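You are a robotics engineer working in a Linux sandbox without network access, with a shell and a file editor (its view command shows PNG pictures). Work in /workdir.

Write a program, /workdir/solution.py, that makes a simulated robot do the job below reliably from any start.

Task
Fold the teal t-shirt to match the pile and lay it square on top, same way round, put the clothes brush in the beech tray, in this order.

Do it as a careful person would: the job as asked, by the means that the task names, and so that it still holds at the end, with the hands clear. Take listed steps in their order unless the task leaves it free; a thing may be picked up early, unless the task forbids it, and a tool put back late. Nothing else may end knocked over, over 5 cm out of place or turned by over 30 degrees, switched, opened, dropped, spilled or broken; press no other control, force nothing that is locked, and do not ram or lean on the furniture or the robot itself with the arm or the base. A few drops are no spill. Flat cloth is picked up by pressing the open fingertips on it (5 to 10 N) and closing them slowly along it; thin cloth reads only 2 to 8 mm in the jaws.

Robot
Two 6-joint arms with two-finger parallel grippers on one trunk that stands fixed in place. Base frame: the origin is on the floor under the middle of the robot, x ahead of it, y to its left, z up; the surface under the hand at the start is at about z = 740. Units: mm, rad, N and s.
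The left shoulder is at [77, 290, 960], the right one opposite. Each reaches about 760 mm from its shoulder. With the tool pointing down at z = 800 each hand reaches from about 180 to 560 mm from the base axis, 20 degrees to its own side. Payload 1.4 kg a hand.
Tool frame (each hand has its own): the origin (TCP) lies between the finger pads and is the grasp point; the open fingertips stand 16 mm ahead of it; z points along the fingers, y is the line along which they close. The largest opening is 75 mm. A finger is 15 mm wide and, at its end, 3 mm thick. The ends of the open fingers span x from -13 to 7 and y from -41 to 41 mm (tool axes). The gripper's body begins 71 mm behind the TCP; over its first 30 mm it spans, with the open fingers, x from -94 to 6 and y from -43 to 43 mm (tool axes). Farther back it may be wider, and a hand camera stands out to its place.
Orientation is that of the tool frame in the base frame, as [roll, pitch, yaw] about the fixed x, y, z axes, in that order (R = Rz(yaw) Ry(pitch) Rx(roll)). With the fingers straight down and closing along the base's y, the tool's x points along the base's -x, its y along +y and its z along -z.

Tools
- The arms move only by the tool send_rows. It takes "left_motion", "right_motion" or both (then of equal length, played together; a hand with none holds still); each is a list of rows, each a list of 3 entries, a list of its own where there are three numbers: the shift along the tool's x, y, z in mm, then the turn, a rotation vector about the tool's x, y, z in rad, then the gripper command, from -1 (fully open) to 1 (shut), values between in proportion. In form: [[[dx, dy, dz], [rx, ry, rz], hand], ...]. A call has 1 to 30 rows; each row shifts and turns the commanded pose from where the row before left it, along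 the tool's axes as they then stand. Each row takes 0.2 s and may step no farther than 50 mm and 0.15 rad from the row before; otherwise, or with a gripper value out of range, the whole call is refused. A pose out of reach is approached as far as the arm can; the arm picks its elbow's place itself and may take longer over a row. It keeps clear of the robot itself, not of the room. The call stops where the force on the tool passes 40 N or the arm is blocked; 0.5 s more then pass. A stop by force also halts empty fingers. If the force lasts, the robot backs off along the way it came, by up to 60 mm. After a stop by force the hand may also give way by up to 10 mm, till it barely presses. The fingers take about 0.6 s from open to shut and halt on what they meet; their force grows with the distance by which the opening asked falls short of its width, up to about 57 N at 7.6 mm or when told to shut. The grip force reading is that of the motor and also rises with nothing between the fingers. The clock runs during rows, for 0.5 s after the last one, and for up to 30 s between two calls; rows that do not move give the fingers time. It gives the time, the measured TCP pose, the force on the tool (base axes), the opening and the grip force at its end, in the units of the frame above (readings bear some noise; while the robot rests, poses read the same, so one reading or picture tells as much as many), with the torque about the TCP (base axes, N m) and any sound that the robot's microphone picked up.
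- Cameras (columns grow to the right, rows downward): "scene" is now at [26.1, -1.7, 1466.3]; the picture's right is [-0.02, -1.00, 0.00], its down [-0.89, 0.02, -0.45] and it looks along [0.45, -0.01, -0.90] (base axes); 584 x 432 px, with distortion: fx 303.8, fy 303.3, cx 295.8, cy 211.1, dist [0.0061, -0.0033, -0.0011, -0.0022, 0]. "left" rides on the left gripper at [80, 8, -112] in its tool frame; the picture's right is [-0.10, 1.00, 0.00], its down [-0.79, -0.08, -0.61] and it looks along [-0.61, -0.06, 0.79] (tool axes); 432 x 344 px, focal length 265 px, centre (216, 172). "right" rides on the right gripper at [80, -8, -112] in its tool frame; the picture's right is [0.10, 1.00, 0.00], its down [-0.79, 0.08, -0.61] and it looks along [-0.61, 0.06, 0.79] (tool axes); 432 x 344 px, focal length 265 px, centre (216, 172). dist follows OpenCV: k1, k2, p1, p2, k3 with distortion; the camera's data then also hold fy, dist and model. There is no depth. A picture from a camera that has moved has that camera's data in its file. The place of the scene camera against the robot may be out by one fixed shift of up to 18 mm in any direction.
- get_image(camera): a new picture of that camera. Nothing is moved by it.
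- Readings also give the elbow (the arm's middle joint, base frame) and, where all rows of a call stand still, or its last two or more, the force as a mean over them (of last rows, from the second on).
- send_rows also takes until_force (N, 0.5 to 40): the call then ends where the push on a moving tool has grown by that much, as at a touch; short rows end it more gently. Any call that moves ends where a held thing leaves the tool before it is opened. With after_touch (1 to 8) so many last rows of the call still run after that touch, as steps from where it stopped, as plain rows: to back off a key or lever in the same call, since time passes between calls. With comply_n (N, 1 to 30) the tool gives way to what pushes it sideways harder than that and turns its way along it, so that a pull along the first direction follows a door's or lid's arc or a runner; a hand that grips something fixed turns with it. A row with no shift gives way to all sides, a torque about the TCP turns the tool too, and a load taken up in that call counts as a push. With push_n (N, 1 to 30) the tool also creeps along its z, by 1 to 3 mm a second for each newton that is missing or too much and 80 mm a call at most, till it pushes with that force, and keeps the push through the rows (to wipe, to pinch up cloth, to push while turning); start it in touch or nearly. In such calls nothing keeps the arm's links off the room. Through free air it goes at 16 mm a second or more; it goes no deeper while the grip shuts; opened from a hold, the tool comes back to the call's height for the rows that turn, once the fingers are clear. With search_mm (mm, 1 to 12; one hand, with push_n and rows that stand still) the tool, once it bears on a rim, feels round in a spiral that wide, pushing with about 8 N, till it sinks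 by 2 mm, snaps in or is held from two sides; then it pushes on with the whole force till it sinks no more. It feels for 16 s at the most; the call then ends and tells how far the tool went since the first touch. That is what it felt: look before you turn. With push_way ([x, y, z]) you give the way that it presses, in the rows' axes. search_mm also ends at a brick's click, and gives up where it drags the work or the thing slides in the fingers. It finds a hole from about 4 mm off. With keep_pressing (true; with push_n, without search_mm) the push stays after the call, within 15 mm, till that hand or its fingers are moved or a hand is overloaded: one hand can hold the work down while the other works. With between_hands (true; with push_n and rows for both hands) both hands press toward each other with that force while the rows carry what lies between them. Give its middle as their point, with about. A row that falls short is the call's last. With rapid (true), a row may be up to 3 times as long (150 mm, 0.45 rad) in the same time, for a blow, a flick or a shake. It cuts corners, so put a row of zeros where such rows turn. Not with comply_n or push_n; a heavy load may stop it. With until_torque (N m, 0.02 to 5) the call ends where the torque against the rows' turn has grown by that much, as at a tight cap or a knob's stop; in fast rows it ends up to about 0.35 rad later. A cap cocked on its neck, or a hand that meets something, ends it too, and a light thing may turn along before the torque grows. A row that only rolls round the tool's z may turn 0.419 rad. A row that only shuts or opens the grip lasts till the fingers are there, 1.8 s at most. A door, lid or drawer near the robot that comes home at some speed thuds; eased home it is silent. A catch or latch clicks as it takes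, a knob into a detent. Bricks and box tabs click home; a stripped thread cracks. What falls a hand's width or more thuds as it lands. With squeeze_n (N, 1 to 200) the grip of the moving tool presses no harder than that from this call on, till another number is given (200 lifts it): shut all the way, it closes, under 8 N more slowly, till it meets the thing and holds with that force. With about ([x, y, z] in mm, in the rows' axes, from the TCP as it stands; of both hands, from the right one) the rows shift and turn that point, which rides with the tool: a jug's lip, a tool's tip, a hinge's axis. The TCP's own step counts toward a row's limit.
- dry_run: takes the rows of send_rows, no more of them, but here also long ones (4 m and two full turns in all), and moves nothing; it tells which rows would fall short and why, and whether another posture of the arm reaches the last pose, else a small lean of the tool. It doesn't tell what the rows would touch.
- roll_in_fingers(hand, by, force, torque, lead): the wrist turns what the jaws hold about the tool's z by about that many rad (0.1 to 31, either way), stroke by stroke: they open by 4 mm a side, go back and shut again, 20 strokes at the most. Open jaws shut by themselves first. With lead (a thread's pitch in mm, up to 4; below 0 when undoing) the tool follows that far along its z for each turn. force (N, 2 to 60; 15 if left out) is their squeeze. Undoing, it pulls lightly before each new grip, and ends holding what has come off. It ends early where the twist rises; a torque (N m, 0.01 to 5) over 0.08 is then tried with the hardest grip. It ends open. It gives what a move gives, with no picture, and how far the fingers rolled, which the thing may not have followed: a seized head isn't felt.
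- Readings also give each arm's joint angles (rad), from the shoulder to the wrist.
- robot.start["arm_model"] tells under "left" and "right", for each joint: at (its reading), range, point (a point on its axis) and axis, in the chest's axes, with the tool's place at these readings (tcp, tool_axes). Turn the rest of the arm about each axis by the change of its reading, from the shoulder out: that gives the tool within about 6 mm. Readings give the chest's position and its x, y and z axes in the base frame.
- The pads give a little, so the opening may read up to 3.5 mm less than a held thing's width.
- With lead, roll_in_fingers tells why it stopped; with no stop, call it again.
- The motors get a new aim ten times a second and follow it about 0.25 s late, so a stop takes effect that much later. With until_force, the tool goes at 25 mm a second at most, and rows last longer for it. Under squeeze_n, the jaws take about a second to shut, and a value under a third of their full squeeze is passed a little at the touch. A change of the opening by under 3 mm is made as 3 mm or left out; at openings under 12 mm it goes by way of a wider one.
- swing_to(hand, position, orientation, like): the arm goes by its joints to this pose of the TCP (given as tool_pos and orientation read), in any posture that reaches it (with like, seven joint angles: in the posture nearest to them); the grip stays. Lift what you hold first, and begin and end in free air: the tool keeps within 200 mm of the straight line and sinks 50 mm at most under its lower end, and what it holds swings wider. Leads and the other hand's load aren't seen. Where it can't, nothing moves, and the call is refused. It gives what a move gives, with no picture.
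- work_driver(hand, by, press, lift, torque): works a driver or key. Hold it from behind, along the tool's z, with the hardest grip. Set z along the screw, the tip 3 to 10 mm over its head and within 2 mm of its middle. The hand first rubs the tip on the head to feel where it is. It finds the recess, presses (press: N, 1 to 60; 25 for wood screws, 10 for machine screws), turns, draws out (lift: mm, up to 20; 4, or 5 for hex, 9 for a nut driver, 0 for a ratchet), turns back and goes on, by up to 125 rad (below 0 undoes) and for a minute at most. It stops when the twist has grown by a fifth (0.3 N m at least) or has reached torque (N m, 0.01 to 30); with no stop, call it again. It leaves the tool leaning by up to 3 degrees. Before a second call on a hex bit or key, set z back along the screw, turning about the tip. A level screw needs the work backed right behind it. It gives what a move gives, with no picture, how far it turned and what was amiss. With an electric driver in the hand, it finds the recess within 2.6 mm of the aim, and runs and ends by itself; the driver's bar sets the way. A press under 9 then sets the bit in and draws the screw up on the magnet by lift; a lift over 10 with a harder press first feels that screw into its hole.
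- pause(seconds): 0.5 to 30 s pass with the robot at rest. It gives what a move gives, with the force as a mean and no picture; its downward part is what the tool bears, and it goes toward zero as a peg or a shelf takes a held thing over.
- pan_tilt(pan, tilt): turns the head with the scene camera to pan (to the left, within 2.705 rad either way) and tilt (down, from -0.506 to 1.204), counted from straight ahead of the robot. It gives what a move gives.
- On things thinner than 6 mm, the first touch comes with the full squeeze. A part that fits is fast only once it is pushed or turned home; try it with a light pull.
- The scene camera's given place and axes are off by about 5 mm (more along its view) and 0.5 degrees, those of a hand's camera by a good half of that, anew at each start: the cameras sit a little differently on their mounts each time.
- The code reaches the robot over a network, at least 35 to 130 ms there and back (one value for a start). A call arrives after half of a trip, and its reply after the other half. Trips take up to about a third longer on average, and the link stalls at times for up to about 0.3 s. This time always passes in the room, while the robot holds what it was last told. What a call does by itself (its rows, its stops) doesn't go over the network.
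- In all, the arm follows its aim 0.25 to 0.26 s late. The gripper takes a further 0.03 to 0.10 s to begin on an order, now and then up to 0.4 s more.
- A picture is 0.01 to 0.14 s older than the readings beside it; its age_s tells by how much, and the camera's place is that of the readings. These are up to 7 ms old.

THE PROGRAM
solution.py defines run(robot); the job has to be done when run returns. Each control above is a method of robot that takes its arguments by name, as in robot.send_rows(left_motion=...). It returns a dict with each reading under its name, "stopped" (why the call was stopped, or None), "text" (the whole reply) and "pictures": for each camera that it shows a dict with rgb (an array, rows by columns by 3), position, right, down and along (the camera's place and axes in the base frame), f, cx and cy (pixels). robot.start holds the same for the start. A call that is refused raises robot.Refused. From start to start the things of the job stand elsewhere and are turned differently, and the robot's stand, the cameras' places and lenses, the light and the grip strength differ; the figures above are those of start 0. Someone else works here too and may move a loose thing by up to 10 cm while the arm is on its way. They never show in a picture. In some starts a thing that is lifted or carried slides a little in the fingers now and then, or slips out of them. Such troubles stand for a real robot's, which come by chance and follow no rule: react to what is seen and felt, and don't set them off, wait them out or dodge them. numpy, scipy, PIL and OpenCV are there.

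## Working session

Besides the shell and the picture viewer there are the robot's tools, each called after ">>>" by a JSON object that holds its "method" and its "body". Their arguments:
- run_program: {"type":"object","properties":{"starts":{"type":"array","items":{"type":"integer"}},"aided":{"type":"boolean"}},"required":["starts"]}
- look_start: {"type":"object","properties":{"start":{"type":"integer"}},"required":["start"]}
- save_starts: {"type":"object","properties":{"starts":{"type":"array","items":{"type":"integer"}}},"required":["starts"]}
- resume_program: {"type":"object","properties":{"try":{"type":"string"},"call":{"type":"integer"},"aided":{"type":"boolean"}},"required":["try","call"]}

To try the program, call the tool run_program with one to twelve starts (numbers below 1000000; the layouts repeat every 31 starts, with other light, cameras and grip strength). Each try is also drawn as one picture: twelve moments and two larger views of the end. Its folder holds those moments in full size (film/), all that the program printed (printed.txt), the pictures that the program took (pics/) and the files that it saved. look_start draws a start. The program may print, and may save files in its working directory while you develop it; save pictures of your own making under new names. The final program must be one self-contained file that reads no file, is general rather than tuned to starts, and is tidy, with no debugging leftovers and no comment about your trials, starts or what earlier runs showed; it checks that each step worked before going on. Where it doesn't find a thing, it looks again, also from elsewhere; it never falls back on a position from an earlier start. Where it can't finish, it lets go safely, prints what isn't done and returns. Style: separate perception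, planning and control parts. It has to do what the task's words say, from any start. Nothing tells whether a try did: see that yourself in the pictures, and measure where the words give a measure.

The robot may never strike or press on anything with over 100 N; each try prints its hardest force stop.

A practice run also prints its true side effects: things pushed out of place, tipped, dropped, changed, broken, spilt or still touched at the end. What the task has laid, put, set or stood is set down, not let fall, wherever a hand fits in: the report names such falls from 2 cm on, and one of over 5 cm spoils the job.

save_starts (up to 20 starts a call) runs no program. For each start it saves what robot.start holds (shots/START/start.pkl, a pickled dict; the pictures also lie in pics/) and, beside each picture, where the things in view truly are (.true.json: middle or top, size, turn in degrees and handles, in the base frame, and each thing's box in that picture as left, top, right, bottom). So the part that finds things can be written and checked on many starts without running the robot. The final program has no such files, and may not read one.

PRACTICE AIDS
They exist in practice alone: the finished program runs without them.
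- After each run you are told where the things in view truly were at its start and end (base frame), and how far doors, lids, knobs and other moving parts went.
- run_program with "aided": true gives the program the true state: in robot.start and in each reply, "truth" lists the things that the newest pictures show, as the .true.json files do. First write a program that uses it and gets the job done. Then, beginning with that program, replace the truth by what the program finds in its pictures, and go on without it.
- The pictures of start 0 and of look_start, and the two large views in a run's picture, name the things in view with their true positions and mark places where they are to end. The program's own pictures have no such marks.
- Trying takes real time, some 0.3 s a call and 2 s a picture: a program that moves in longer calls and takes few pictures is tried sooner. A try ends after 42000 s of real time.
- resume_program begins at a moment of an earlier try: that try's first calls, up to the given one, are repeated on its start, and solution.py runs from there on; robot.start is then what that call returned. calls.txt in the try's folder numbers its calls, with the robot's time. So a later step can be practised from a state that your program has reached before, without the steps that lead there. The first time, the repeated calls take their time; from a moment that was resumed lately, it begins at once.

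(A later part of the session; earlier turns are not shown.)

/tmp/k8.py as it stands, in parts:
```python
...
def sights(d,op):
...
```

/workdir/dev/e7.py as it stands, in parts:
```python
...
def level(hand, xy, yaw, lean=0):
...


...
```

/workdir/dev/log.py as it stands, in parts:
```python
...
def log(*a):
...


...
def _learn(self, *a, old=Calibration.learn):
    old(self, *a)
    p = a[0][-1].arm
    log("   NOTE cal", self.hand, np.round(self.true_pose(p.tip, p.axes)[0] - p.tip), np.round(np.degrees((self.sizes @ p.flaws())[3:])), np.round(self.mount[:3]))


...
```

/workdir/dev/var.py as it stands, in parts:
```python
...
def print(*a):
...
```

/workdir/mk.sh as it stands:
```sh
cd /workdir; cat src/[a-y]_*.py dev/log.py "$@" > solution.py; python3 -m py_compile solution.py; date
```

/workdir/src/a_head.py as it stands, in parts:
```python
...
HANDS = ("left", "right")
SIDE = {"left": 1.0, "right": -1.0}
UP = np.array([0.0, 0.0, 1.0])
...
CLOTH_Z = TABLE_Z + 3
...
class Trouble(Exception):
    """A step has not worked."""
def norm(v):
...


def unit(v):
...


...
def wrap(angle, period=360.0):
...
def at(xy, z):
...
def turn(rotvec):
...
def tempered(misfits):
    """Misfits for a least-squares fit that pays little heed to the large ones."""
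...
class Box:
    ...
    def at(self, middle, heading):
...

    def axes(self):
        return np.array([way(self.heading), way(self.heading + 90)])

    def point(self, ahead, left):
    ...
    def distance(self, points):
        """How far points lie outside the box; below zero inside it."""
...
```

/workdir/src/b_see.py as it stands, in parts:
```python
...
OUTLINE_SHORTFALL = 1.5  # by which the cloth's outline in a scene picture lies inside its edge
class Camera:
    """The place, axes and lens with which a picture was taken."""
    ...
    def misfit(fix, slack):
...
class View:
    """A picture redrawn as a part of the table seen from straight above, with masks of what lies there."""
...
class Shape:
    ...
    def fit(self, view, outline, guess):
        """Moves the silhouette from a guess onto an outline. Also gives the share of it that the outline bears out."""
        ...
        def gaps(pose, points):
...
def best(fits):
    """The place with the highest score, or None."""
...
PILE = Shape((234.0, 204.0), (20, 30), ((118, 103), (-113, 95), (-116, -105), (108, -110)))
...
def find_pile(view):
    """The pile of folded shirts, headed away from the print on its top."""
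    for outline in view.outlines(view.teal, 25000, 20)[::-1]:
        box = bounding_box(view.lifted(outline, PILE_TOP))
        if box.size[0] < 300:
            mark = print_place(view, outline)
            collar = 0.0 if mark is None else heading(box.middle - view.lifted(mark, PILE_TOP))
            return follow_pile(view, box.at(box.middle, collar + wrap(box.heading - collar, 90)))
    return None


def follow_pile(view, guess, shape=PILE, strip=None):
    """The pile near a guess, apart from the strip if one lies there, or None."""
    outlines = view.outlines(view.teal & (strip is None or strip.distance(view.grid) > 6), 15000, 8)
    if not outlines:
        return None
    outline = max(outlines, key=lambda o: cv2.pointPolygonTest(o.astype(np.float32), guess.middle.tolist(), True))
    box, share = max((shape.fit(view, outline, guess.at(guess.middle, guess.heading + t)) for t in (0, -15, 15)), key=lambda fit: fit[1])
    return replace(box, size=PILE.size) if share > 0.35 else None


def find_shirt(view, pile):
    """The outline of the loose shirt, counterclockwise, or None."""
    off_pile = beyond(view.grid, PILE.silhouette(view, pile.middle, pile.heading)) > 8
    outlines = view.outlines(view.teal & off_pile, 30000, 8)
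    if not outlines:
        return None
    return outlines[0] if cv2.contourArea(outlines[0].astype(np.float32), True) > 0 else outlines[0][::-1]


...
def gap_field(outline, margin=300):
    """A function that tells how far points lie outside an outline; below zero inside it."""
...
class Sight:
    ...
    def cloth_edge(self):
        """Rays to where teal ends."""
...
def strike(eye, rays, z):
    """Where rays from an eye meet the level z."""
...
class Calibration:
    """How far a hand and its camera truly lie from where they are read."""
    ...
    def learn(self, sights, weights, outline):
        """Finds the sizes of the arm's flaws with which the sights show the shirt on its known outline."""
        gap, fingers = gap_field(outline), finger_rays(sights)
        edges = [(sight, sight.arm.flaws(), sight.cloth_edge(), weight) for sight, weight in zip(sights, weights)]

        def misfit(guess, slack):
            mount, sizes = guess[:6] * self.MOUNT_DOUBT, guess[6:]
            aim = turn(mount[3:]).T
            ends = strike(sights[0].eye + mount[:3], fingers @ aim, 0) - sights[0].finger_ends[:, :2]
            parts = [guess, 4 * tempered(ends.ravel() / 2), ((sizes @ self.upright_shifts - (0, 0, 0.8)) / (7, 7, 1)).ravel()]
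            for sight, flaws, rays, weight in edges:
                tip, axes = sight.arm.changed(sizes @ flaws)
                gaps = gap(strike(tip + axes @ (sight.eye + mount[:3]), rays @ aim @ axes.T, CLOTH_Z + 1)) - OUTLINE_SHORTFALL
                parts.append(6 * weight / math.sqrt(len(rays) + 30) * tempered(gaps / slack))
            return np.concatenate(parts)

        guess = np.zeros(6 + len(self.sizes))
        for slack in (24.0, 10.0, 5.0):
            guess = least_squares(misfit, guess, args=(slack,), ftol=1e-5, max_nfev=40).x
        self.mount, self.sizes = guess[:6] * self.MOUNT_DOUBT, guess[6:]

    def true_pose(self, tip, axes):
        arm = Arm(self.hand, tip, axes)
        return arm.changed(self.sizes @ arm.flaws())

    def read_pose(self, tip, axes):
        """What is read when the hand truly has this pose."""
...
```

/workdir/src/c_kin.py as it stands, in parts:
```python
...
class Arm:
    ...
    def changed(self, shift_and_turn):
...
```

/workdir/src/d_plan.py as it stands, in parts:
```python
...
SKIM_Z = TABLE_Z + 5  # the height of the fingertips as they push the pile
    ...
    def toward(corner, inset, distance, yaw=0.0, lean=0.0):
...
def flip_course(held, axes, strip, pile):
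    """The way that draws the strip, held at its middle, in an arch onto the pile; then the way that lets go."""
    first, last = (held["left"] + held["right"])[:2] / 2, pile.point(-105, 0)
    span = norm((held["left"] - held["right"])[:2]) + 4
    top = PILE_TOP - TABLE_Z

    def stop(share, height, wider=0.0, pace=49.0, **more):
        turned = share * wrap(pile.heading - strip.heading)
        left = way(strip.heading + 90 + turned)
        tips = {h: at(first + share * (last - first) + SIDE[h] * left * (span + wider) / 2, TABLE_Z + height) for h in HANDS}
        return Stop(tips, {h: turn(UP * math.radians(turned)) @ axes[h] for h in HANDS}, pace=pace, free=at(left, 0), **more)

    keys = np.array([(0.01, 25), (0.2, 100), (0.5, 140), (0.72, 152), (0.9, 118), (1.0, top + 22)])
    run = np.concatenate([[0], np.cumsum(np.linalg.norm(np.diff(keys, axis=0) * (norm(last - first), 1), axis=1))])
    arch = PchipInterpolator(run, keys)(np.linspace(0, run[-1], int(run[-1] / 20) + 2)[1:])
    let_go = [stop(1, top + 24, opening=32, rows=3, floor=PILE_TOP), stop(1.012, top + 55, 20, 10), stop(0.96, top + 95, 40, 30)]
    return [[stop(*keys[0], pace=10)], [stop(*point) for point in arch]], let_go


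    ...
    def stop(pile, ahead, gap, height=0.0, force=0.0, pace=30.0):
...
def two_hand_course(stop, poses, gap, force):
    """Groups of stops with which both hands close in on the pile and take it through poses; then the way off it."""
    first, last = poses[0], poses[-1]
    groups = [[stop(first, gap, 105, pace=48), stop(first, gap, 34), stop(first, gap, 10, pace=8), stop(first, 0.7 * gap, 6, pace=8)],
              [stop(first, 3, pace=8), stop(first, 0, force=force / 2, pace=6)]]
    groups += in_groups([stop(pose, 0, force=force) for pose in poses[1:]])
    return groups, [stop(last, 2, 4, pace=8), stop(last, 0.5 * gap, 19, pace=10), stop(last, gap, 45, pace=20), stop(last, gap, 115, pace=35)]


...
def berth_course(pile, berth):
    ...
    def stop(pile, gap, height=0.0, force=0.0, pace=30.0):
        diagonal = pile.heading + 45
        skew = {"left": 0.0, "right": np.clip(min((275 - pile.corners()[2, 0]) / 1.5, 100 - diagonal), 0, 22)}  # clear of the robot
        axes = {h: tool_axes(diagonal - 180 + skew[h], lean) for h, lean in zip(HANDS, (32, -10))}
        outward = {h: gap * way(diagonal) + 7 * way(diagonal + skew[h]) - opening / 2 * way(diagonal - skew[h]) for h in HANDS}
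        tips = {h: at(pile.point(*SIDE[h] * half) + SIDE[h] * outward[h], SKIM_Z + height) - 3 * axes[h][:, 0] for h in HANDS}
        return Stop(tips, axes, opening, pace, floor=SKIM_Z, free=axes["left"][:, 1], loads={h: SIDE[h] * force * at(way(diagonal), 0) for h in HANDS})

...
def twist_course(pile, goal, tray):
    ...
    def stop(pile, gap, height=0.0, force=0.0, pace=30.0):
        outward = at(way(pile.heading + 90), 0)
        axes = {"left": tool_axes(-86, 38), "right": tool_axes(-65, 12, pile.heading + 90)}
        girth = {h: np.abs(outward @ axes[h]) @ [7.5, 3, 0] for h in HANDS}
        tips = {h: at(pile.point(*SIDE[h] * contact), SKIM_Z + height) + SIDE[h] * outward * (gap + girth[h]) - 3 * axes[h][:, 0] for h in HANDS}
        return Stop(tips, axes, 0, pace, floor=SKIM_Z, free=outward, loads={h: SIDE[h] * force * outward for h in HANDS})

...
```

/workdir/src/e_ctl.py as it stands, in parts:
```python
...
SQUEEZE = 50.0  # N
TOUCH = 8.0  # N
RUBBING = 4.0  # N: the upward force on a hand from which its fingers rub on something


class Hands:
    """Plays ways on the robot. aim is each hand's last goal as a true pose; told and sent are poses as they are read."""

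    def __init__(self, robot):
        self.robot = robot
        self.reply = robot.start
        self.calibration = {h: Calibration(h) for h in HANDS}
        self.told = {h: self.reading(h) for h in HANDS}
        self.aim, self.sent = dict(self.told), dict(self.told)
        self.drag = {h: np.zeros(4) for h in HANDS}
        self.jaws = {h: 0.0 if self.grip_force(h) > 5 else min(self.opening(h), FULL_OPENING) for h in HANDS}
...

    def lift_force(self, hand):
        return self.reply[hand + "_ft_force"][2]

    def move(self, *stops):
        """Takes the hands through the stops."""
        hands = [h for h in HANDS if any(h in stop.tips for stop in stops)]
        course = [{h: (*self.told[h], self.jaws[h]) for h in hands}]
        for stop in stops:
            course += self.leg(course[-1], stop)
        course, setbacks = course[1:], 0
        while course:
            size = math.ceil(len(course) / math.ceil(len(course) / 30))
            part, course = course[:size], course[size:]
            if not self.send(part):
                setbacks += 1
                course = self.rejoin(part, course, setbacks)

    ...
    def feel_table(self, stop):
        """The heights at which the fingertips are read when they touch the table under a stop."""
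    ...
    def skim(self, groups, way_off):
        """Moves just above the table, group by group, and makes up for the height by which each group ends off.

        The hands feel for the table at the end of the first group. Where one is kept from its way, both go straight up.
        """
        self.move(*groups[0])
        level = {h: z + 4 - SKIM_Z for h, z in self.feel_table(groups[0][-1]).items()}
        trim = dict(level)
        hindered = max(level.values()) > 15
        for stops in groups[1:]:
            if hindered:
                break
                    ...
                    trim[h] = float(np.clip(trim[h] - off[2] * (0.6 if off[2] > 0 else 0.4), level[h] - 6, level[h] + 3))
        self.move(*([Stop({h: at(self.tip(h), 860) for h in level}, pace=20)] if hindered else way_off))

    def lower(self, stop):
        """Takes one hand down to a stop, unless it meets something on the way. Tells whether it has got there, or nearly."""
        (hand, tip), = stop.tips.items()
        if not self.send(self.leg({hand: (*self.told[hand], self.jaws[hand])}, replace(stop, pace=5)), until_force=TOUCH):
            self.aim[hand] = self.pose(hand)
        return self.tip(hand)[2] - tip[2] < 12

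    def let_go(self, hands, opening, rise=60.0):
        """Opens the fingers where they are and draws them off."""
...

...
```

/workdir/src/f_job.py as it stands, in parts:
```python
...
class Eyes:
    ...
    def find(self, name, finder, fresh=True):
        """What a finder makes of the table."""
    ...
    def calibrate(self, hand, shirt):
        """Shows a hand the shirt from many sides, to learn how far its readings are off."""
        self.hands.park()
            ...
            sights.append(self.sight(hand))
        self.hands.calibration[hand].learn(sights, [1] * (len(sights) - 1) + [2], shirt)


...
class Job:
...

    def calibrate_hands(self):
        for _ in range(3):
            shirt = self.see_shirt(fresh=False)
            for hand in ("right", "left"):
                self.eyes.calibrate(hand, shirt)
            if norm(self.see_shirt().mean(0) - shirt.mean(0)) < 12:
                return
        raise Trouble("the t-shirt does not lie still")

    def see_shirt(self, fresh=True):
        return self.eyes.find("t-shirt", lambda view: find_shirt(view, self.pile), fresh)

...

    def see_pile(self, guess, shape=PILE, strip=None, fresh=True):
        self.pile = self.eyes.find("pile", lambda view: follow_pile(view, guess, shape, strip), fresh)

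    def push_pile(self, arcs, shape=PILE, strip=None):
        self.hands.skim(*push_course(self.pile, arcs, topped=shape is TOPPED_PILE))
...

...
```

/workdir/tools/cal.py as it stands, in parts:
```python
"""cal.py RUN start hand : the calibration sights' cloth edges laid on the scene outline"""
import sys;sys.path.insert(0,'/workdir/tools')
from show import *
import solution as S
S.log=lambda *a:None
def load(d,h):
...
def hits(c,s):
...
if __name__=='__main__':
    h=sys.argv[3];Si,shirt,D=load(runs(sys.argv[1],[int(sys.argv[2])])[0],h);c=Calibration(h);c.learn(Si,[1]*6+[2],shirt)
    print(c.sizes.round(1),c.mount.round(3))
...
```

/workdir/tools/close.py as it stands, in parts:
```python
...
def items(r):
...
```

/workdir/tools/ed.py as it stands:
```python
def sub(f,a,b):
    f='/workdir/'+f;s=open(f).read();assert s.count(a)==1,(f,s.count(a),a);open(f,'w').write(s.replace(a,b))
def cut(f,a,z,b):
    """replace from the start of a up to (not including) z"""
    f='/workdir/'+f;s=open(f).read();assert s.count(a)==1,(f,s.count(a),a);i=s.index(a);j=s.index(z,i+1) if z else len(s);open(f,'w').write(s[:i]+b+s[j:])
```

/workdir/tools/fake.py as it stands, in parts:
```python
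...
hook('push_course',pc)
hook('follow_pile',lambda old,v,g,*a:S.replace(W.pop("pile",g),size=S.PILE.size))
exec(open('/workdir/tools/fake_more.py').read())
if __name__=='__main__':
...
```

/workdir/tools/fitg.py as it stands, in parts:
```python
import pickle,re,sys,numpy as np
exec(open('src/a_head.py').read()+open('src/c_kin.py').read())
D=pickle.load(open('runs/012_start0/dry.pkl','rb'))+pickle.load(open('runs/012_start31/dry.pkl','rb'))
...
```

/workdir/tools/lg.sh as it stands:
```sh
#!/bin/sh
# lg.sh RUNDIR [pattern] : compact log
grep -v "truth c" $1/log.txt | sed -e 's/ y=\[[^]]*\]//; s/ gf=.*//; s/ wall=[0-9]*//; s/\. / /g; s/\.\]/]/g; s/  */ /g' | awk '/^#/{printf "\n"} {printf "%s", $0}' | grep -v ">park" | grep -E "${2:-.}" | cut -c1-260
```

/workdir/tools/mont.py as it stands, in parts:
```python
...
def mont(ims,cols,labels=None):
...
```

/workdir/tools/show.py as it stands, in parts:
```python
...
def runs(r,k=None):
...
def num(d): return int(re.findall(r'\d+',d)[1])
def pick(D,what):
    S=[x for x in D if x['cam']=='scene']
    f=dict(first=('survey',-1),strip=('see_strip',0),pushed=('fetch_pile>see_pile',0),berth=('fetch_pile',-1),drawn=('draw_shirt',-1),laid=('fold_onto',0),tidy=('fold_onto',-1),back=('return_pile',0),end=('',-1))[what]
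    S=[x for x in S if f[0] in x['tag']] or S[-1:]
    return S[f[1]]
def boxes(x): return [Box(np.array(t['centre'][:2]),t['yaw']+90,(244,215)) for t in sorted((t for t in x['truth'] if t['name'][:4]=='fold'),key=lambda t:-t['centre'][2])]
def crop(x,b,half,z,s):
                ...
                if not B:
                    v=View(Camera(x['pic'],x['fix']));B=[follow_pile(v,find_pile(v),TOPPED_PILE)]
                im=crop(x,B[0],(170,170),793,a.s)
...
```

View /workdir/v/a.png

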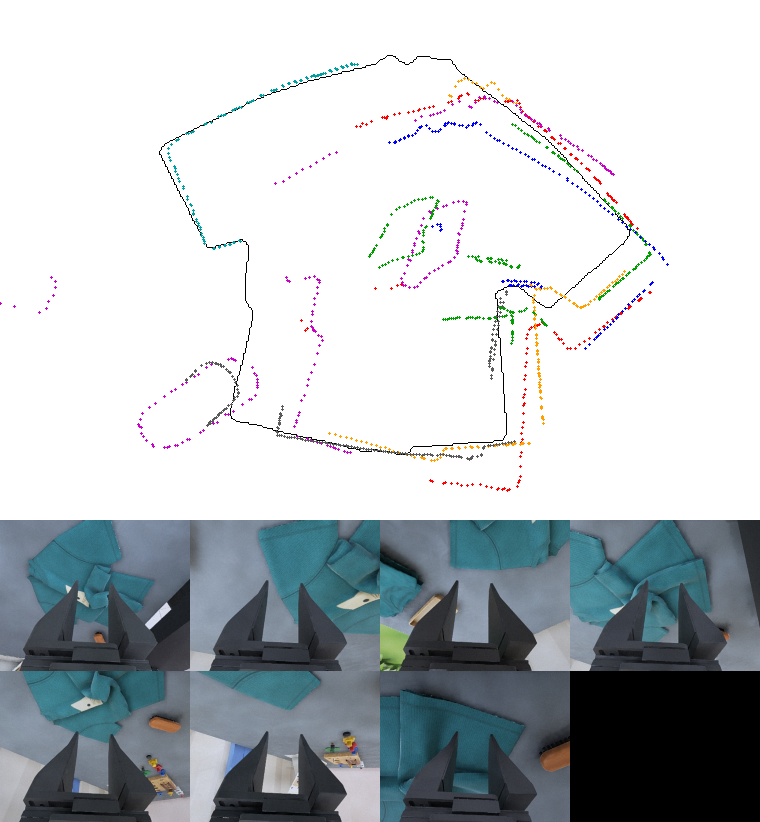

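```bash
cd /workdir && cat > /tmp/e.py <<'E'
import sys;sys.path.insert(0,'/workdir/tools')
from ed import *
B='src/b_see.py'
cut(B,'        guess = np.zeros(6 + len(self.sizes))','    def true_pose','''        def refined(guess, slacks):
            for slack in slacks:
                guess = least_squares(misfit, guess, args=(slack,), ftol=1e-4, max_nfev=30).x
            return guess

        def ranked(guesses, slack):
            return sorted(guesses, key=lambda guess: norm(misfit(guess, slack)))

        seeds = np.zeros((7 * 7 * 5, 6 + len(self.sizes)))  # the offsets of the three wrist joints are searched
        seeds[:, 9:12] = np.mgrid[-3:3:7j, -3:3:7j, -2:2:5j].reshape(3, -1).T
        rough = [refined(seed, (24.0, 10.0)) for seed in [0 * seeds[0]] + ranked(seeds, 24.0)[:3]]
        guess = refined(ranked(rough, 10.0)[0], (5.0, 5.0))
        self.mount, self.sizes = guess[:6] * self.MOUNT_DOUBT, guess[6:]

''')
E
cat > tools/calall.py <<'E'
"""calall.py RUNS hand : share of edge points within 5 mm, stored against newly learned"""
import sys,time;sys.path.insert(0,'/workdir/tools')
from cal import *
seen=set();h=sys.argv[2];out=[]
for d in runs(sys.argv[1])[::-1]:
    if num(d) in seen: continue
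    seen.add(num(d));Si,shirt,D=load(d,h);g=gap_field(shirt);c=Calibration(h);o=Calibration(h);o.mount,o.sizes=D[-1]['cal'][h]
    t=time.time();c.learn(Si,[1]*6+[2],shirt);t=time.time()-t
    q=lambda c:[100*np.mean(np.abs(g(hits(c,s))-1.5)<5) for s in Si]
    out.append(f'{num(d)}{h[0]} {np.mean(q(o)):.0f}>{np.mean(q(c)):.0f} min {min(q(c)):.0f} |x|{norm(c.sizes):.1f} {t:.0f}s')
print(' ; '.join(out))
E
python3 /tmp/e.py; sh mk.sh; for h in left right; do OMP_NUM_THREADS=1 python3 tools/calall.py 037,039,040 $h & done; wait
```

```text
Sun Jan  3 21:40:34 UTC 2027
93l 71>71 min 33 |x|1.7 0s ; 19l 64>64 min 31 |x|2.0 0s ; 18l 58>58 min 30 |x|1.7 0s ; 15l 62>62 min 32 |x|2.8 0s ; 11l 72>72 min 34 |x|1.8 0s ; 10l 63>63 min 34 |x|1.1 0s ; 9l 65>65 min 25 |x|1.3 1s ; 7l 73>73 min 30 |x|1.6 0s ; 6l 73>73 min 38 |x|2.0 0s ; 5l 73>73 min 37 |x|1.6 0s ; 2l 66>66 min 32 |x|1.5 0s ; 0l 72>72 min 33 |x|1.5 0s ; 16l 60>31 min 3 |x|16.3 1s ; 14l 75>75 min 29 |x|1.6 0s ; 17l 71>71 min 37 |x|1.7 0s ; 13l 68>68 min 35 |x|1.3 0s ; 12l 67>67 min 27 |x|2.2 0s ; 8l 76>76 min 42 |x|1.5 0s ; 3l 69>69 min 30 |x|2.0 0s ; 1l 72>72 min 39 |x|1.6 0s
93r 58>58 min 27 |x|1.9 1s ; 19r 65>65 min 33 |x|1.5 0s ; 18r 61>61 min 30 |x|1.3 0s ; 15r 50>50 min 25 |x|2.9 0s ; 11r 59>59 min 37 |x|1.8 0s ; 10r 60>60 min 26 |x|1.7 0s ; 9r 59>59 min 33 |x|2.2 1s ; 7r 61>61 min 35 |x|2.1 1s ; 6r 57>57 min 26 |x|2.2 0s ; 5r 61>61 min 28 |x|1.3 0s ; 2r 22>22 min 5 |x|6.3 1s ; 0r 61>61 min 27 |x|1.7 0s ; 16r 64>64 min 40 |x|2.5 0s ; 14r 63>63 min 27 |x|1.9 0s ; 17r 62>62 min 27 |x|1.9 0s ; 13r 65>65 min 26 |x|1.7 0s ; 12r 69>69 min 32 |x|2.4 0s ; 8r 59>59 min 36 |x|2.2 0s ; 3r 59>59 min 36 |x|2.0 0s ; 1r 59>59 min 38 |x|2.1 1s
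```

```bash
cd /workdir && sed -i 's/c=Calibration(h);c.learn(Si,\[1\]\*6+\[2\],shirt)/c=Calibration(h);len(sys.argv)>4 or c.learn(Si,[1]*6+[2],shirt)/' tools/cal.py && python3 tools/cal.py 040 2 right zero && python3 -c "
import cv2;a=cv2.imread('/workdir/v/a.png')[:520];cv2.imwrite('/workdir/v/b.png',a)" && python3 tools/cal.py 039 16 left zero && python3 -c "
import cv2,numpy as np;a=cv2.imread('/workdir/v/a.png')[:520];cv2.imwrite('/workdir/v/a.png',np.hstack([cv2.imread('/workdir/v/b.png'),a]))"
```

```text
[0. 0. 0. 0. 0. 0. 0. 0. 0. 0. 0. 0. 0. 0. 0. 0. 0. 0. 0. 0.] [0. 0. 0. 0. 0. 0.]
178 [-24.   6.  22.]
238 [-120.   -2.   15.]
271 [-28.  23. 276.]
174 [-1.  9. 19.]
244 [-114.    5.  156.]
224 [-20. 254. 324.]
198 [-40.   6.  78.]
[0. 0. 0. 0. 0. 0. 0. 0. 0. 0. 0. 0. 0. 0. 0. 0. 0. 0. 0. 0.] [0. 0. 0. 0. 0. 0.]
164 [-27.  11. 210.]
127 [-20. -16.  10.]
196 [-107.    5.   18.]
264 [-97.   8.  23.]
320 [-110.  -17.  176.]
312 [-38. 156. 332.]
264 [-19. 471. 541.]
```

View /workdir/v/a.png

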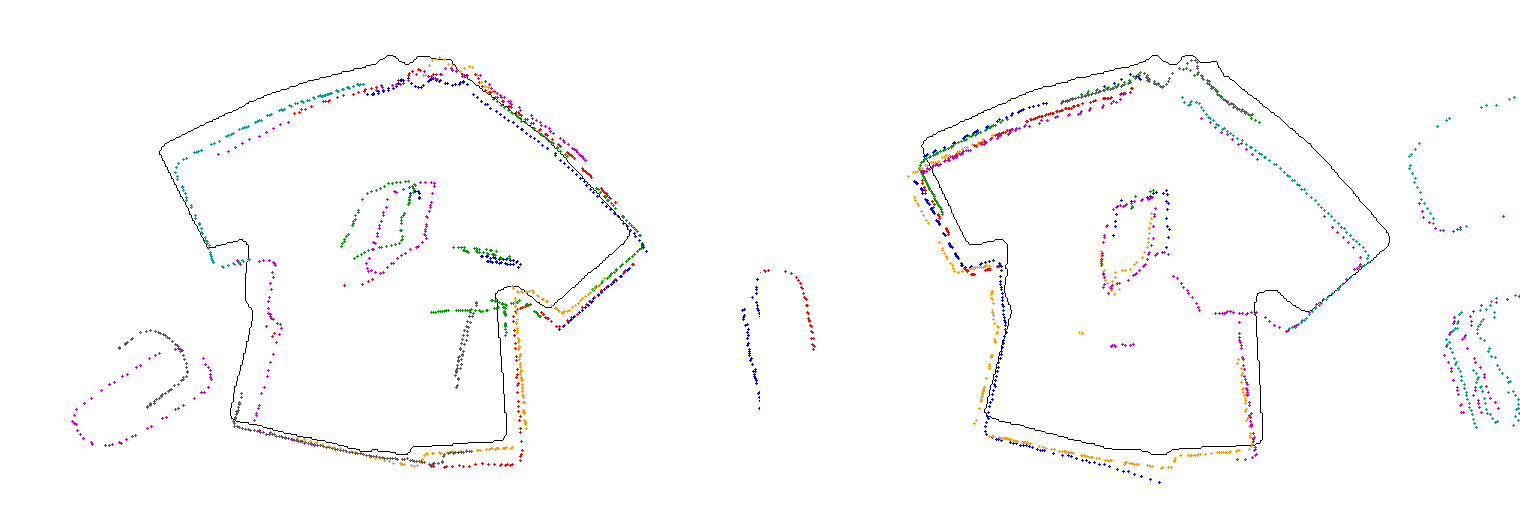

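```bash
cd /workdir && cat > /tmp/e.py <<'E'
import sys;sys.path.insert(0,'/workdir/tools')
from ed import *
B='src/b_see.py'
cut(B,'        def refined(guess','    def true_pose','''        guess = np.zeros(6 + len(self.sizes))
        for slack in (26.0, 13.0, 7.0):
            guess = least_squares(misfit, guess, args=(slack,), ftol=1e-5, max_nfev=60).x
        self.mount, self.sizes = guess[:6] * self.MOUNT_DOUBT, guess[6:]

''')
sub(B,'parts.append(6 * weight / math.sqrt(len(rays) + 30) * tempered(gaps / slack))','parts.append(8 * weight / math.sqrt(len(rays) + 30) * gaps / np.hypot(gaps, slack))  # the edges of other things do not pull')
E
python3 /tmp/e.py; sh mk.sh; for h in left right; do OMP_NUM_THREADS=1 python3 tools/calall.py 037,039,040 $h | sed 's/ [01]s//g; s/min //g' & done; wait; cat > tools/touch.py <<'E'
"""touch.py RUN : heights of the felt table touches, by the stored and by a newly learned calibration"""
import sys;sys.path.insert(0,'/workdir/tools')
from cal import *
for d in runs(sys.argv[1]):
    L=open(d+'/log.txt').read();s=str(num(d))
    for h in HANDS:
        Si,shirt,D=load(d,h);c=Calibration(h);o=Calibration(h);o.mount,o.sizes=D[-1]['cal'][h];c.learn(Si,[1]*6+[2],shirt);s+=' '+h[0]+':'
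        for blk in L.split('\n#'):
            if 'feel' in blk.split('\n')[0] or 'PINCH '+h in blk and 0:
                for p,z,y in re.findall(r'    %s tip=\[(.*?)\] .* z=\[(.*?)\] y=\[(.*?)\]'%h[0],blk):
                    p,z,y=(np.array(v.split(),float) for v in (p,z,y));z=unit(z);x=unit(np.cross(y,z));R=np.array([x,np.cross(z,x),z]).T
                    q=c.true_pose(*o.read_pose(p,R))[0];s+=' %.0f>%.0f'%(p[2]-740,q[2]-740)
    print(s)
E
OMP_NUM_THREADS=1 python3 tools/touch.py 040
```

```text
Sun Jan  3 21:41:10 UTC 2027
93l 71>71 33 |x|1.7 ; 19l 64>63 31 |x|1.9 ; 18l 58>58 30 |x|1.5 ; 15l 62>62 32 |x|2.8 ; 11l 72>72 34 |x|1.6 ; 10l 63>63 34 |x|1.1 ; 9l 65>65 25 |x|1.3 ; 7l 73>73 30 |x|1.5 ; 6l 73>73 39 |x|1.9 ; 5l 73>72 36 |x|1.6 ; 2l 66>66 32 |x|1.5 ; 0l 72>72 33 |x|1.5 ; 16l 60>60 28 |x|1.8 ; 14l 75>75 29 |x|1.5 ; 17l 71>71 36 |x|1.7 ; 13l 68>68 35 |x|1.3 ; 12l 67>67 27 |x|2.2 ; 8l 76>76 42 |x|1.3 ; 3l 69>69 30 |x|1.9 ; 1l 72>71 39 |x|1.6
93r 58>58 27 |x|1.8 ; 19r 65>65 33 |x|1.5 ; 18r 61>61 30 |x|1.2 ; 15r 50>51 25 |x|2.6 ; 11r 59>59 37 |x|1.7 ; 10r 60>59 26 |x|1.6 ; 9r 59>59 33 |x|2.2 ; 7r 61>61 35 |x|2.2 ; 6r 57>57 26 |x|2.2 ; 5r 61>61 28 |x|1.2 ; 2r 22>61 41 |x|2.4 ; 0r 61>61 27 |x|1.8 ; 16r 64>64 40 |x|2.5 ; 14r 63>63 27 |x|2.0 ; 17r 62>62 27 |x|1.9 ; 13r 65>65 26 |x|1.8 ; 12r 69>69 32 |x|2.5 ; 8r 59>58 35 |x|2.0 ; 3r 59>58 36 |x|1.9 ; 1r 59>59 37 |x|1.9
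0 l: 9>10 8>9 r: 4>5 1>1 3>3 3>2
2 l: 7>8 5>6 r: 4>8 3>5 -1>1 10>4
5 l: 6>7 7>8 r: 3>3 1>1 1>1 2>2
6 l: 8>9 9>10 r: 3>3 0>0 0>0 3>3
7 l: 5>6 4>5 r: 3>3 2>2 1>1 2>2
9 l: 7>8 6>6 r: 3>4 1>1 2>2 4>3
10 l: 7>8 7>8 r: 3>3 1>1 1>1 3>3
11 l: 8>8 10>10 -3>-2 8>9 r: 4>4 1>1 1>1 1>1 1>1 1>1
15 l: 6>6 15>15 6>5 r: 3>4 1>1 1>1 1>1 3>2
18 l: 5>6 5>6 r: 4>4 0>0 1>1 4>3
19 l: 6>6 6>6 r: 3>3 1>1 1>1 3>3
93 l: 7>8 6>7 7>8 r: 5>6 1>1 1>1 1>1 2>1
```

```bash
cd /workdir && sh tools/lg.sh runs/040_start9 "fetch|give" | sed -e 's/ z=\[[^]]*\]//g; s/fetch_pile/F/; s/Box(np.array//g;s/ op=[0-9.]*//g' | cut -c1-210 | sed -n 10,32p; grep TEXT runs/040_start9/log.txt | cut -c1-400; cat > /tmp/a.py <<'E'
import sys;sys.path.insert(0,'/workdir/tools')
from show import *
D=pickle.load(open('/workdir/runs/040_start9/data.pkl','rb'))
X=[x for x in D if x['cam']=='scene' and x['tag'].startswith('fetch_pile')]
ims=[]
for x in X[1:3]:
    v=View(Camera(x['pic'],x['fix']))
    ims.append(np.array(x['pic']['rgb'],'u1')[:,:,::-1]);ims.append(cv2.resize(np.dstack([v.seen*90,v.teal*255,v.warm*255]).astype('u1').transpose(1,0,2)[::-1,::-1],(584,432)))
cv2.imwrite('/workdir/v/a.png',mont(ims,2))
E
python3 /tmp/a.py
```

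```text
#73 F>push_pile t=131.8  r tip=[ 380 -252 746] err=[-10 3 -4] rot=2 F=[-3 0 1]
#74 F>push_pile t=132.9  r tip=[ 393 -266 746] err=[-5 0 -4] rot=1 F=[-2 1 -0]
#75 F>push_pile t=134.5  r tip=[ 410 -289 856] err=[-4 -2 -4] rot=1 F=[-2 1 -1]
#77 pic scene F>push_pile>see_pile truth folded [266.0, -199.0, 771.0] 41.0 truth folded [262.0, -199.0, 750.0] 39.0 SEEN pile ([267., -198]), 40.5, (234, 204))
#78 F t=142.9  l tip=[287 -48 752] err=[-2 3 -1] rot=1 F=[-2 3 2] r tip=[ 244 -353 748] err=[-10 -1 -3] rot=1 F=[ 0 -1 2]
#79 F>feel_table t=144.3  l tip=[287 -48 747] err=[-2 3 9] rot=1 F=[-1 4 8] r tip=[ 245 -353 741] err=[-10 -1 3] rot=1 F=[-2 -2 8]
#80 F t=146.1  l tip=[288 -66 757] err=[0 2 5] rot=0 F=[-3 5 1] r tip=[ 249 -338 742] err=[-6 -2 -2] rot=1 F=[-0 -2 1]
#81 F t=147.4  l tip=[288 -60 759] err=[ 3 -7 10] rot=2 F=[ 2 -0 -1] r tip=[ 275 -336 744] err=[-27 -14 -1] rot=6 F=[-6 -9 9]
#82 F t=149.2  l tip=[287 -60 862] err=[-1 0 2] rot=1 F=[-0 -0 -2] r tip=[ 272 -338 858] err=[-3 -2 -2] rot=1 F=[ 0 1 -1]
#84 pic scene F>see_pile truth folded [284.0, -199.0, 771.0] 45.0 truth folded [276.0, -186.0, 750.0] 44.0
#85 pic scene F>see_pile truth folded [284.0, -199.0, 771.0] 45.0 truth folded [276.0, -186.0, 750.0] 44.0
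#86 pic scene F>see_pile truth folded [284.0, -199.0, 771.0] 45.0 truth folded [276.0, -186.0, 750.0] 44.0
#87 pic scene F>see_pile truth folded [284.0, -199.0, 771.0] 45.0 truth folded [276.0, -186.0, 750.0] 44.0
#88 pic scene F>see_pile truth folded [284.0, -199.0, 771.0] 45.0 truth folded [276.0, -186.0, 750.0] 44.0
#89 pic scene give_up>see_pile truth folded [284.0, -199.0, 771.0] 45.0 truth folded [276.0, -186.0, 750.0] 44.0 SEEN pile ([286., -197]), 45.0, (234, 204))
#90 give_up>return_pile t=161.9  l tip=[254 -52 753] err=[-1 2 0] rot=0 F=[-2 2 2] r tip=[ 310 -347 746] err=[-11 -2 -5] rot=2 F=[ 1 -1 -1]
#91 give_up>return_pile>feel_table t=163.3  l tip=[252 -52 746] err=[-2 2 8] rot=0 F=[-3 6 11] r tip=[ 312 -347 742] err=[-8 -2 4] rot=1 F=[-1 -1 6]
#92 give_up>return_pile t=164.9  l tip=[267 -68 759] err=[ 1 -2 7] rot=1 F=[-2 2 2] r tip=[ 298 -334 742] err=[-11 0 -3] rot=2 F=[-0 -1 -0]
#93 give_up>return_pile t=166.4  l tip=[341 -92 767] err=[ 2 -15 20] rot=4 F=[-4 3 5] r tip=[ 277 -339 744] err=[-15 4 -2] rot=3 F=[ 2 -1 -2]
#94 give_up>return_pile t=168.2  l tip=[341 -91 861] err=[-0 1 1] rot=1 F=[-0 1 -2] r tip=[ 272 -338 859] err=[-4 0 -1] rot=1 F=[-2 1 -2]
#96 pic scene give_up>return_pile>see_pile truth folded [303.0, -217.0, 771.0] 15.0 truth folded [294.0, -210.0, 750.0] 27.0 SEEN pile ([305., -213]), 14.0, (234, 204)) NOTE plan_arcs [[-91.0, -17.0], [-91.0, 7
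#97 give_up>return_pile>push_pile t=177.8  r tip=[298 -65 748] err=[-7 -2 -3] rot=1 F=[-1 -1 2]
#98 give_up>return_pile>push_pile>feel_table t=179.2  r tip=[298 -64 744] err=[-6 -1 6] rot=1 F=[-4 -2 8]
   TEXT ["stopped in row 3 (left hand): the force on the tool changed by as much as was asked; the commanded pose now lies on the row's line, as far along as the tool got"]
```

View /workdir/v/a.png

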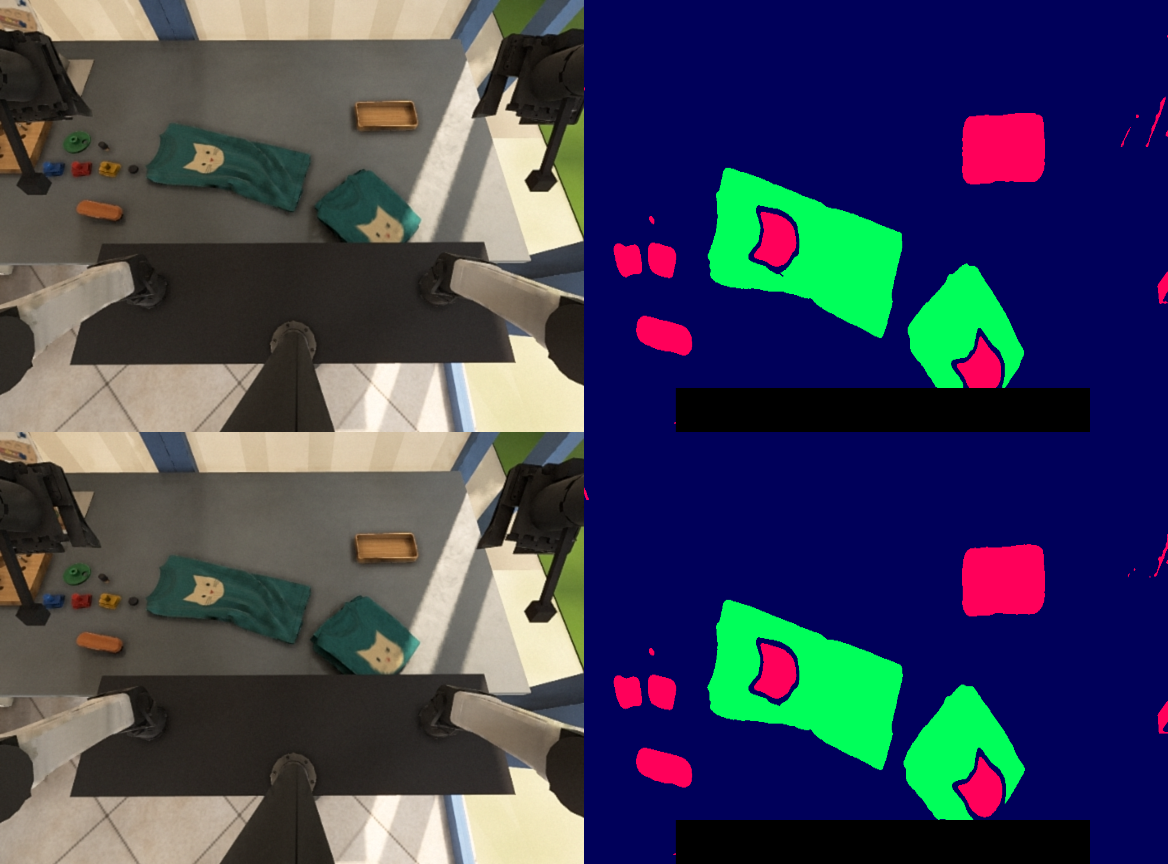

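```bash
cd /workdir && cat > /tmp/e.py <<'E'
import sys;sys.path.insert(0,'/workdir/tools')
from ed import *
B,D,E,F=('src/'+x for x in('b_see.py','d_plan.py','e_ctl.py','f_job.py'))
cut(B,'def follow_pile','def find_shirt','''def follow_pile(view, guesses, shape=PILE, strip=None):
    """The pile near one of the guesses, apart from the strip if one lies there, or None."""
    outlines = view.outlines(view.teal & (strip is None or strip.distance(view.grid) > 6), 15000, 8)
    fits = []
    for guess in guesses if outlines else []:
        outline = max(outlines, key=lambda o: cv2.pointPolygonTest(o.astype(np.float32), guess.middle.tolist(), True))
        fits += [shape.fit(view, outline, guess.at(guess.middle, guess.heading + t)) for t in (0, -15, 15)]
    return best((replace(box, size=PILE.size), share) for box, share in fits if share > 0.35)


''')
sub(B,'follow_pile(view, box.at(box.middle, collar + wrap(box.heading - collar, 90)))','follow_pile(view, [box.at(box.middle, collar + wrap(box.heading - collar, 90))])')
cut(F,'    def see_pile(self','    def push_pile','''    def see_pile(self, goal, shape=PILE, strip=None, fresh=True):
        """Finds the pile on the way from where it was to a goal."""
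        guesses = [self.pile.toward(goal, share) for share in (1, 0.65, 0.3, 0)]
        self.pile = self.eyes.find("pile", lambda view: follow_pile(view, guesses, shape, strip), fresh)

''')
sub('src/a_head.py','    def axes(self):','''    def toward(self, other, share):
        return self.at(self.middle + share * (other.middle - self.middle), self.heading + share * wrap(other.heading - self.heading))

    def axes(self):''')
sub(B,'"""Finds the sizes of the arm\'s flaws with which the sights show the shirt on its known outline."""','"""Finds the sizes of the arm\'s flaws with which the sights show the shirt on its known outline. Tells whether they then do."""')
cut(B,'        def misfit(guess, slack):\n            mount','        guess = np.zeros(6 + len','''        def gaps(mount, sizes):
            for sight, flaws, rays in edges:
                tip, axes = sight.arm.changed(sizes @ flaws)
                rays = rays @ (axes @ turn(mount[3:])).T
                yield gap(strike(tip + axes @ (sight.eye + mount[:3]), rays, CLOTH_Z + 1)) - OUTLINE_SHORTFALL

        def misfit(guess, slack):
            mount, sizes = guess[:6] * self.MOUNT_DOUBT, guess[6:]
            ends = strike(sights[0].eye + mount[:3], fingers @ turn(mount[3:]).T, 0) - sights[0].finger_ends[:, :2]
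            parts = [guess, 4 * tempered(ends.ravel() / 2), ((sizes @ self.upright_shifts - (0, 0, 0.8)) / (7, 7, 1)).ravel()]
            for off, weight in zip(gaps(mount, sizes), weights):
                parts.append(8 * weight / math.sqrt(len(off) + 30) * off / np.hypot(off, slack))  # the edges of other things do not pull
            return np.concatenate(parts)

''')
sub(B,'edges = [(sight, sight.arm.flaws(), sight.cloth_edge(), weight) for sight, weight in zip(sights, weights)]','edges = [(sight, sight.arm.flaws(), sight.cloth_edge()) for sight in sights]')
sub(B,'''        self.mount, self.sizes = guess[:6] * self.MOUNT_DOUBT, guess[6:]
''','''        self.mount, self.sizes = guess[:6] * self.MOUNT_DOUBT, guess[6:]
        return np.count_nonzero(np.abs(np.concatenate([*gaps(self.mount, self.sizes)])) < 5) > 0.33 * sum(len(rays) for *_, rays in edges)
''')
sub(F,'to learn how far its readings are off."""','to learn how far its readings are off. Tells whether that has worked."""')
sub(F,'        self.hands.calibration[hand].learn(','        return self.hands.calibration[hand].learn(')
cut(F,'    def calibrate_hands','    def see_shirt','''    def calibrate_hands(self):
        for _ in range(3):
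            shirt = self.see_shirt(fresh=False)
            agreed = [self.eyes.calibrate(hand, shirt) for hand in ("right", "left")]
            if norm(self.see_shirt().mean(0) - shirt.mean(0)) < 12 and all(agreed):
                return
        raise Trouble("the cameras do not agree on where the t-shirt lies")

''')
cut(E,'        level = {h: z + 4','        self.move(*([Stop','''        level = {h: z + 2 - SKIM_Z for h, z in self.feel_table(groups[0][-1]).items()}
        trim = dict(level)
        hindered = max(level.values()) > 13
        for stops in groups[1:]:
            if hindered:
                break
            self.move(*[replace(stop, tips={h: tip + trim[h] * UP for h, tip in stop.tips.items()}) for stop in stops])
            for h, tip in stops[-1].tips.items():
                off = self.tip(h) - tip - level[h] * UP
                trim[h] = float(np.clip(trim[h] - off[2] * (0.7 if off[2] > 0 else 0.3), level[h] - 8, level[h] + 3))
                hindered |= off[2] > 14 or norm(off) > 30
''')
cut(E,'    def lift_force','    def move(self','')
cut(E,'RUBBING = ','\n\nclass Hands','')
sub(E,'TOUCH = 8.0  # N','TOUCH = 20.0  # N: more than the joints\' friction makes of the force reading')
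cut(E,'    def lower(self','    def let_go','''    def lower(self, stop):
        """Takes the hands gently down to a stop. Tells whether nothing has held them up."""
        self.move(replace(stop, pace=8))
        return all(self.tip(h)[2] - tip[2] < 12 for h, tip in stop.tips.items())

''')
sub(D,'outward[h], SKIM_Z + height)','outward[h], SKIM_Z - 2.5 * SIDE[h] + height)')
sub(D,'contact), SKIM_Z + height)','contact), SKIM_Z - 1.5 - 3 * SIDE[h] + height)')
sub(D,'stop(first, gap, 10, pace=8), stop(first, 0.7 * gap, 6, pace=8)]','stop(first, gap, 14, pace=8), stop(first, 0.7 * gap, 10, pace=8)]')
sub(D,'[stop(last, 2, 4, pace=8), stop(last, 0.5 * gap, 19, pace=10)','[stop(last, 2, 5, pace=8), stop(last, 0.5 * gap, 20, pace=10)')
sub(D,'pile.point(-105, 0)','pile.point(-105, -7)')
sub('tools/fake.py','W.pop("pile",g)','W.pop("pile",g[0])');sub('tools/show.py','follow_pile(v,find_pile(v),','follow_pile(v,[find_pile(v)],')
sub('tools/fake_more.py','lambda *a:None','lambda *a:True')
sub('dev/log.py','    old(self, *a)\n    p = a[0][-1].arm','    ok = old(self, *a)\n    p = a[0][-1].arm');sub('dev/log.py','np.round(self.mount[:3]))\n','np.round(self.mount[:3]), ok)\n    return ok\n')
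E
python3 /tmp/e.py; sh mk.sh; cat > /tmp/a.py <<'E'
import sys;sys.path.insert(0,'/workdir/tools')
from cal import *
o=[]
for d in runs('037,040'):
  for h in HANDS:
    Si,shirt,D=load(d,h);g=gap_field(shirt);c=Calibration(h);ok=c.learn(Si,[1]*6+[2],shirt)
    o.append(round(100*np.mean(np.concatenate([np.abs(g(hits(c,s))-1.5)<5 for s in Si])))*(1 if ok else -1))
print(sorted(o))
E
OMP_NUM_THREADS=1 python3 /tmp/a.py & OMP_NUM_THREADS=1 python3 tools/fake.py 0 3 11 2>&1 | grep -E "!!|Error|File|Stopped|== end" | cut -c1-170; wait
```

```text
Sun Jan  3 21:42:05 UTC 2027
   !! strain fold_onto_pile>carry_cloth 0.03 {} {'left': [241.0, -261.0, 800.0], 'right': [416.0, -301.0, 800.0]}
   !! PLATE fold_onto_pile>carry_cloth left 7 [ 242. -256.  796.]
== end 0 240.8 cpu 6
   !! strain fetch_pile 0.0 {'left': 8, 'right': 0} {'left': [275.0, -60.0, 749.0], 'right': [412.0, -296.0, 752.0]}
   !! PLATE fetch_pile left 8 [260. -40. 838.]
   !! strain fold_onto_pile>carry_cloth 0.03 {} {'left': [242.0, -260.0, 800.0], 'right': [416.0, -301.0, 800.0]}
   !! PLATE fold_onto_pile>carry_cloth left 7 [ 242. -256.  796.]
== end 3 236.2 cpu 6
   !! strain fold_onto_pile>carry_cloth 0.03 {} {'left': [241.0, -261.0, 800.0], 'right': [416.0, -301.0, 800.0]}
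   !! PLATE fold_onto_pile>carry_cloth left 7 [ 242. -256.  796.]
== end 11 248.6 cpu 7
[49, 51, 53, 53, 53, 53, 54, 54, 54, 55, 55, 56, 56, 56, 56, 57, 57, 57, 57, 57, 57, 58, 58, 58, 58, 58, 58, 58, 59, 59, 60, 60, 60, 61, 61, 61, 62, 62, 62, 62, 63, 64, 64, 64, 64, 64, 66, 69]
```

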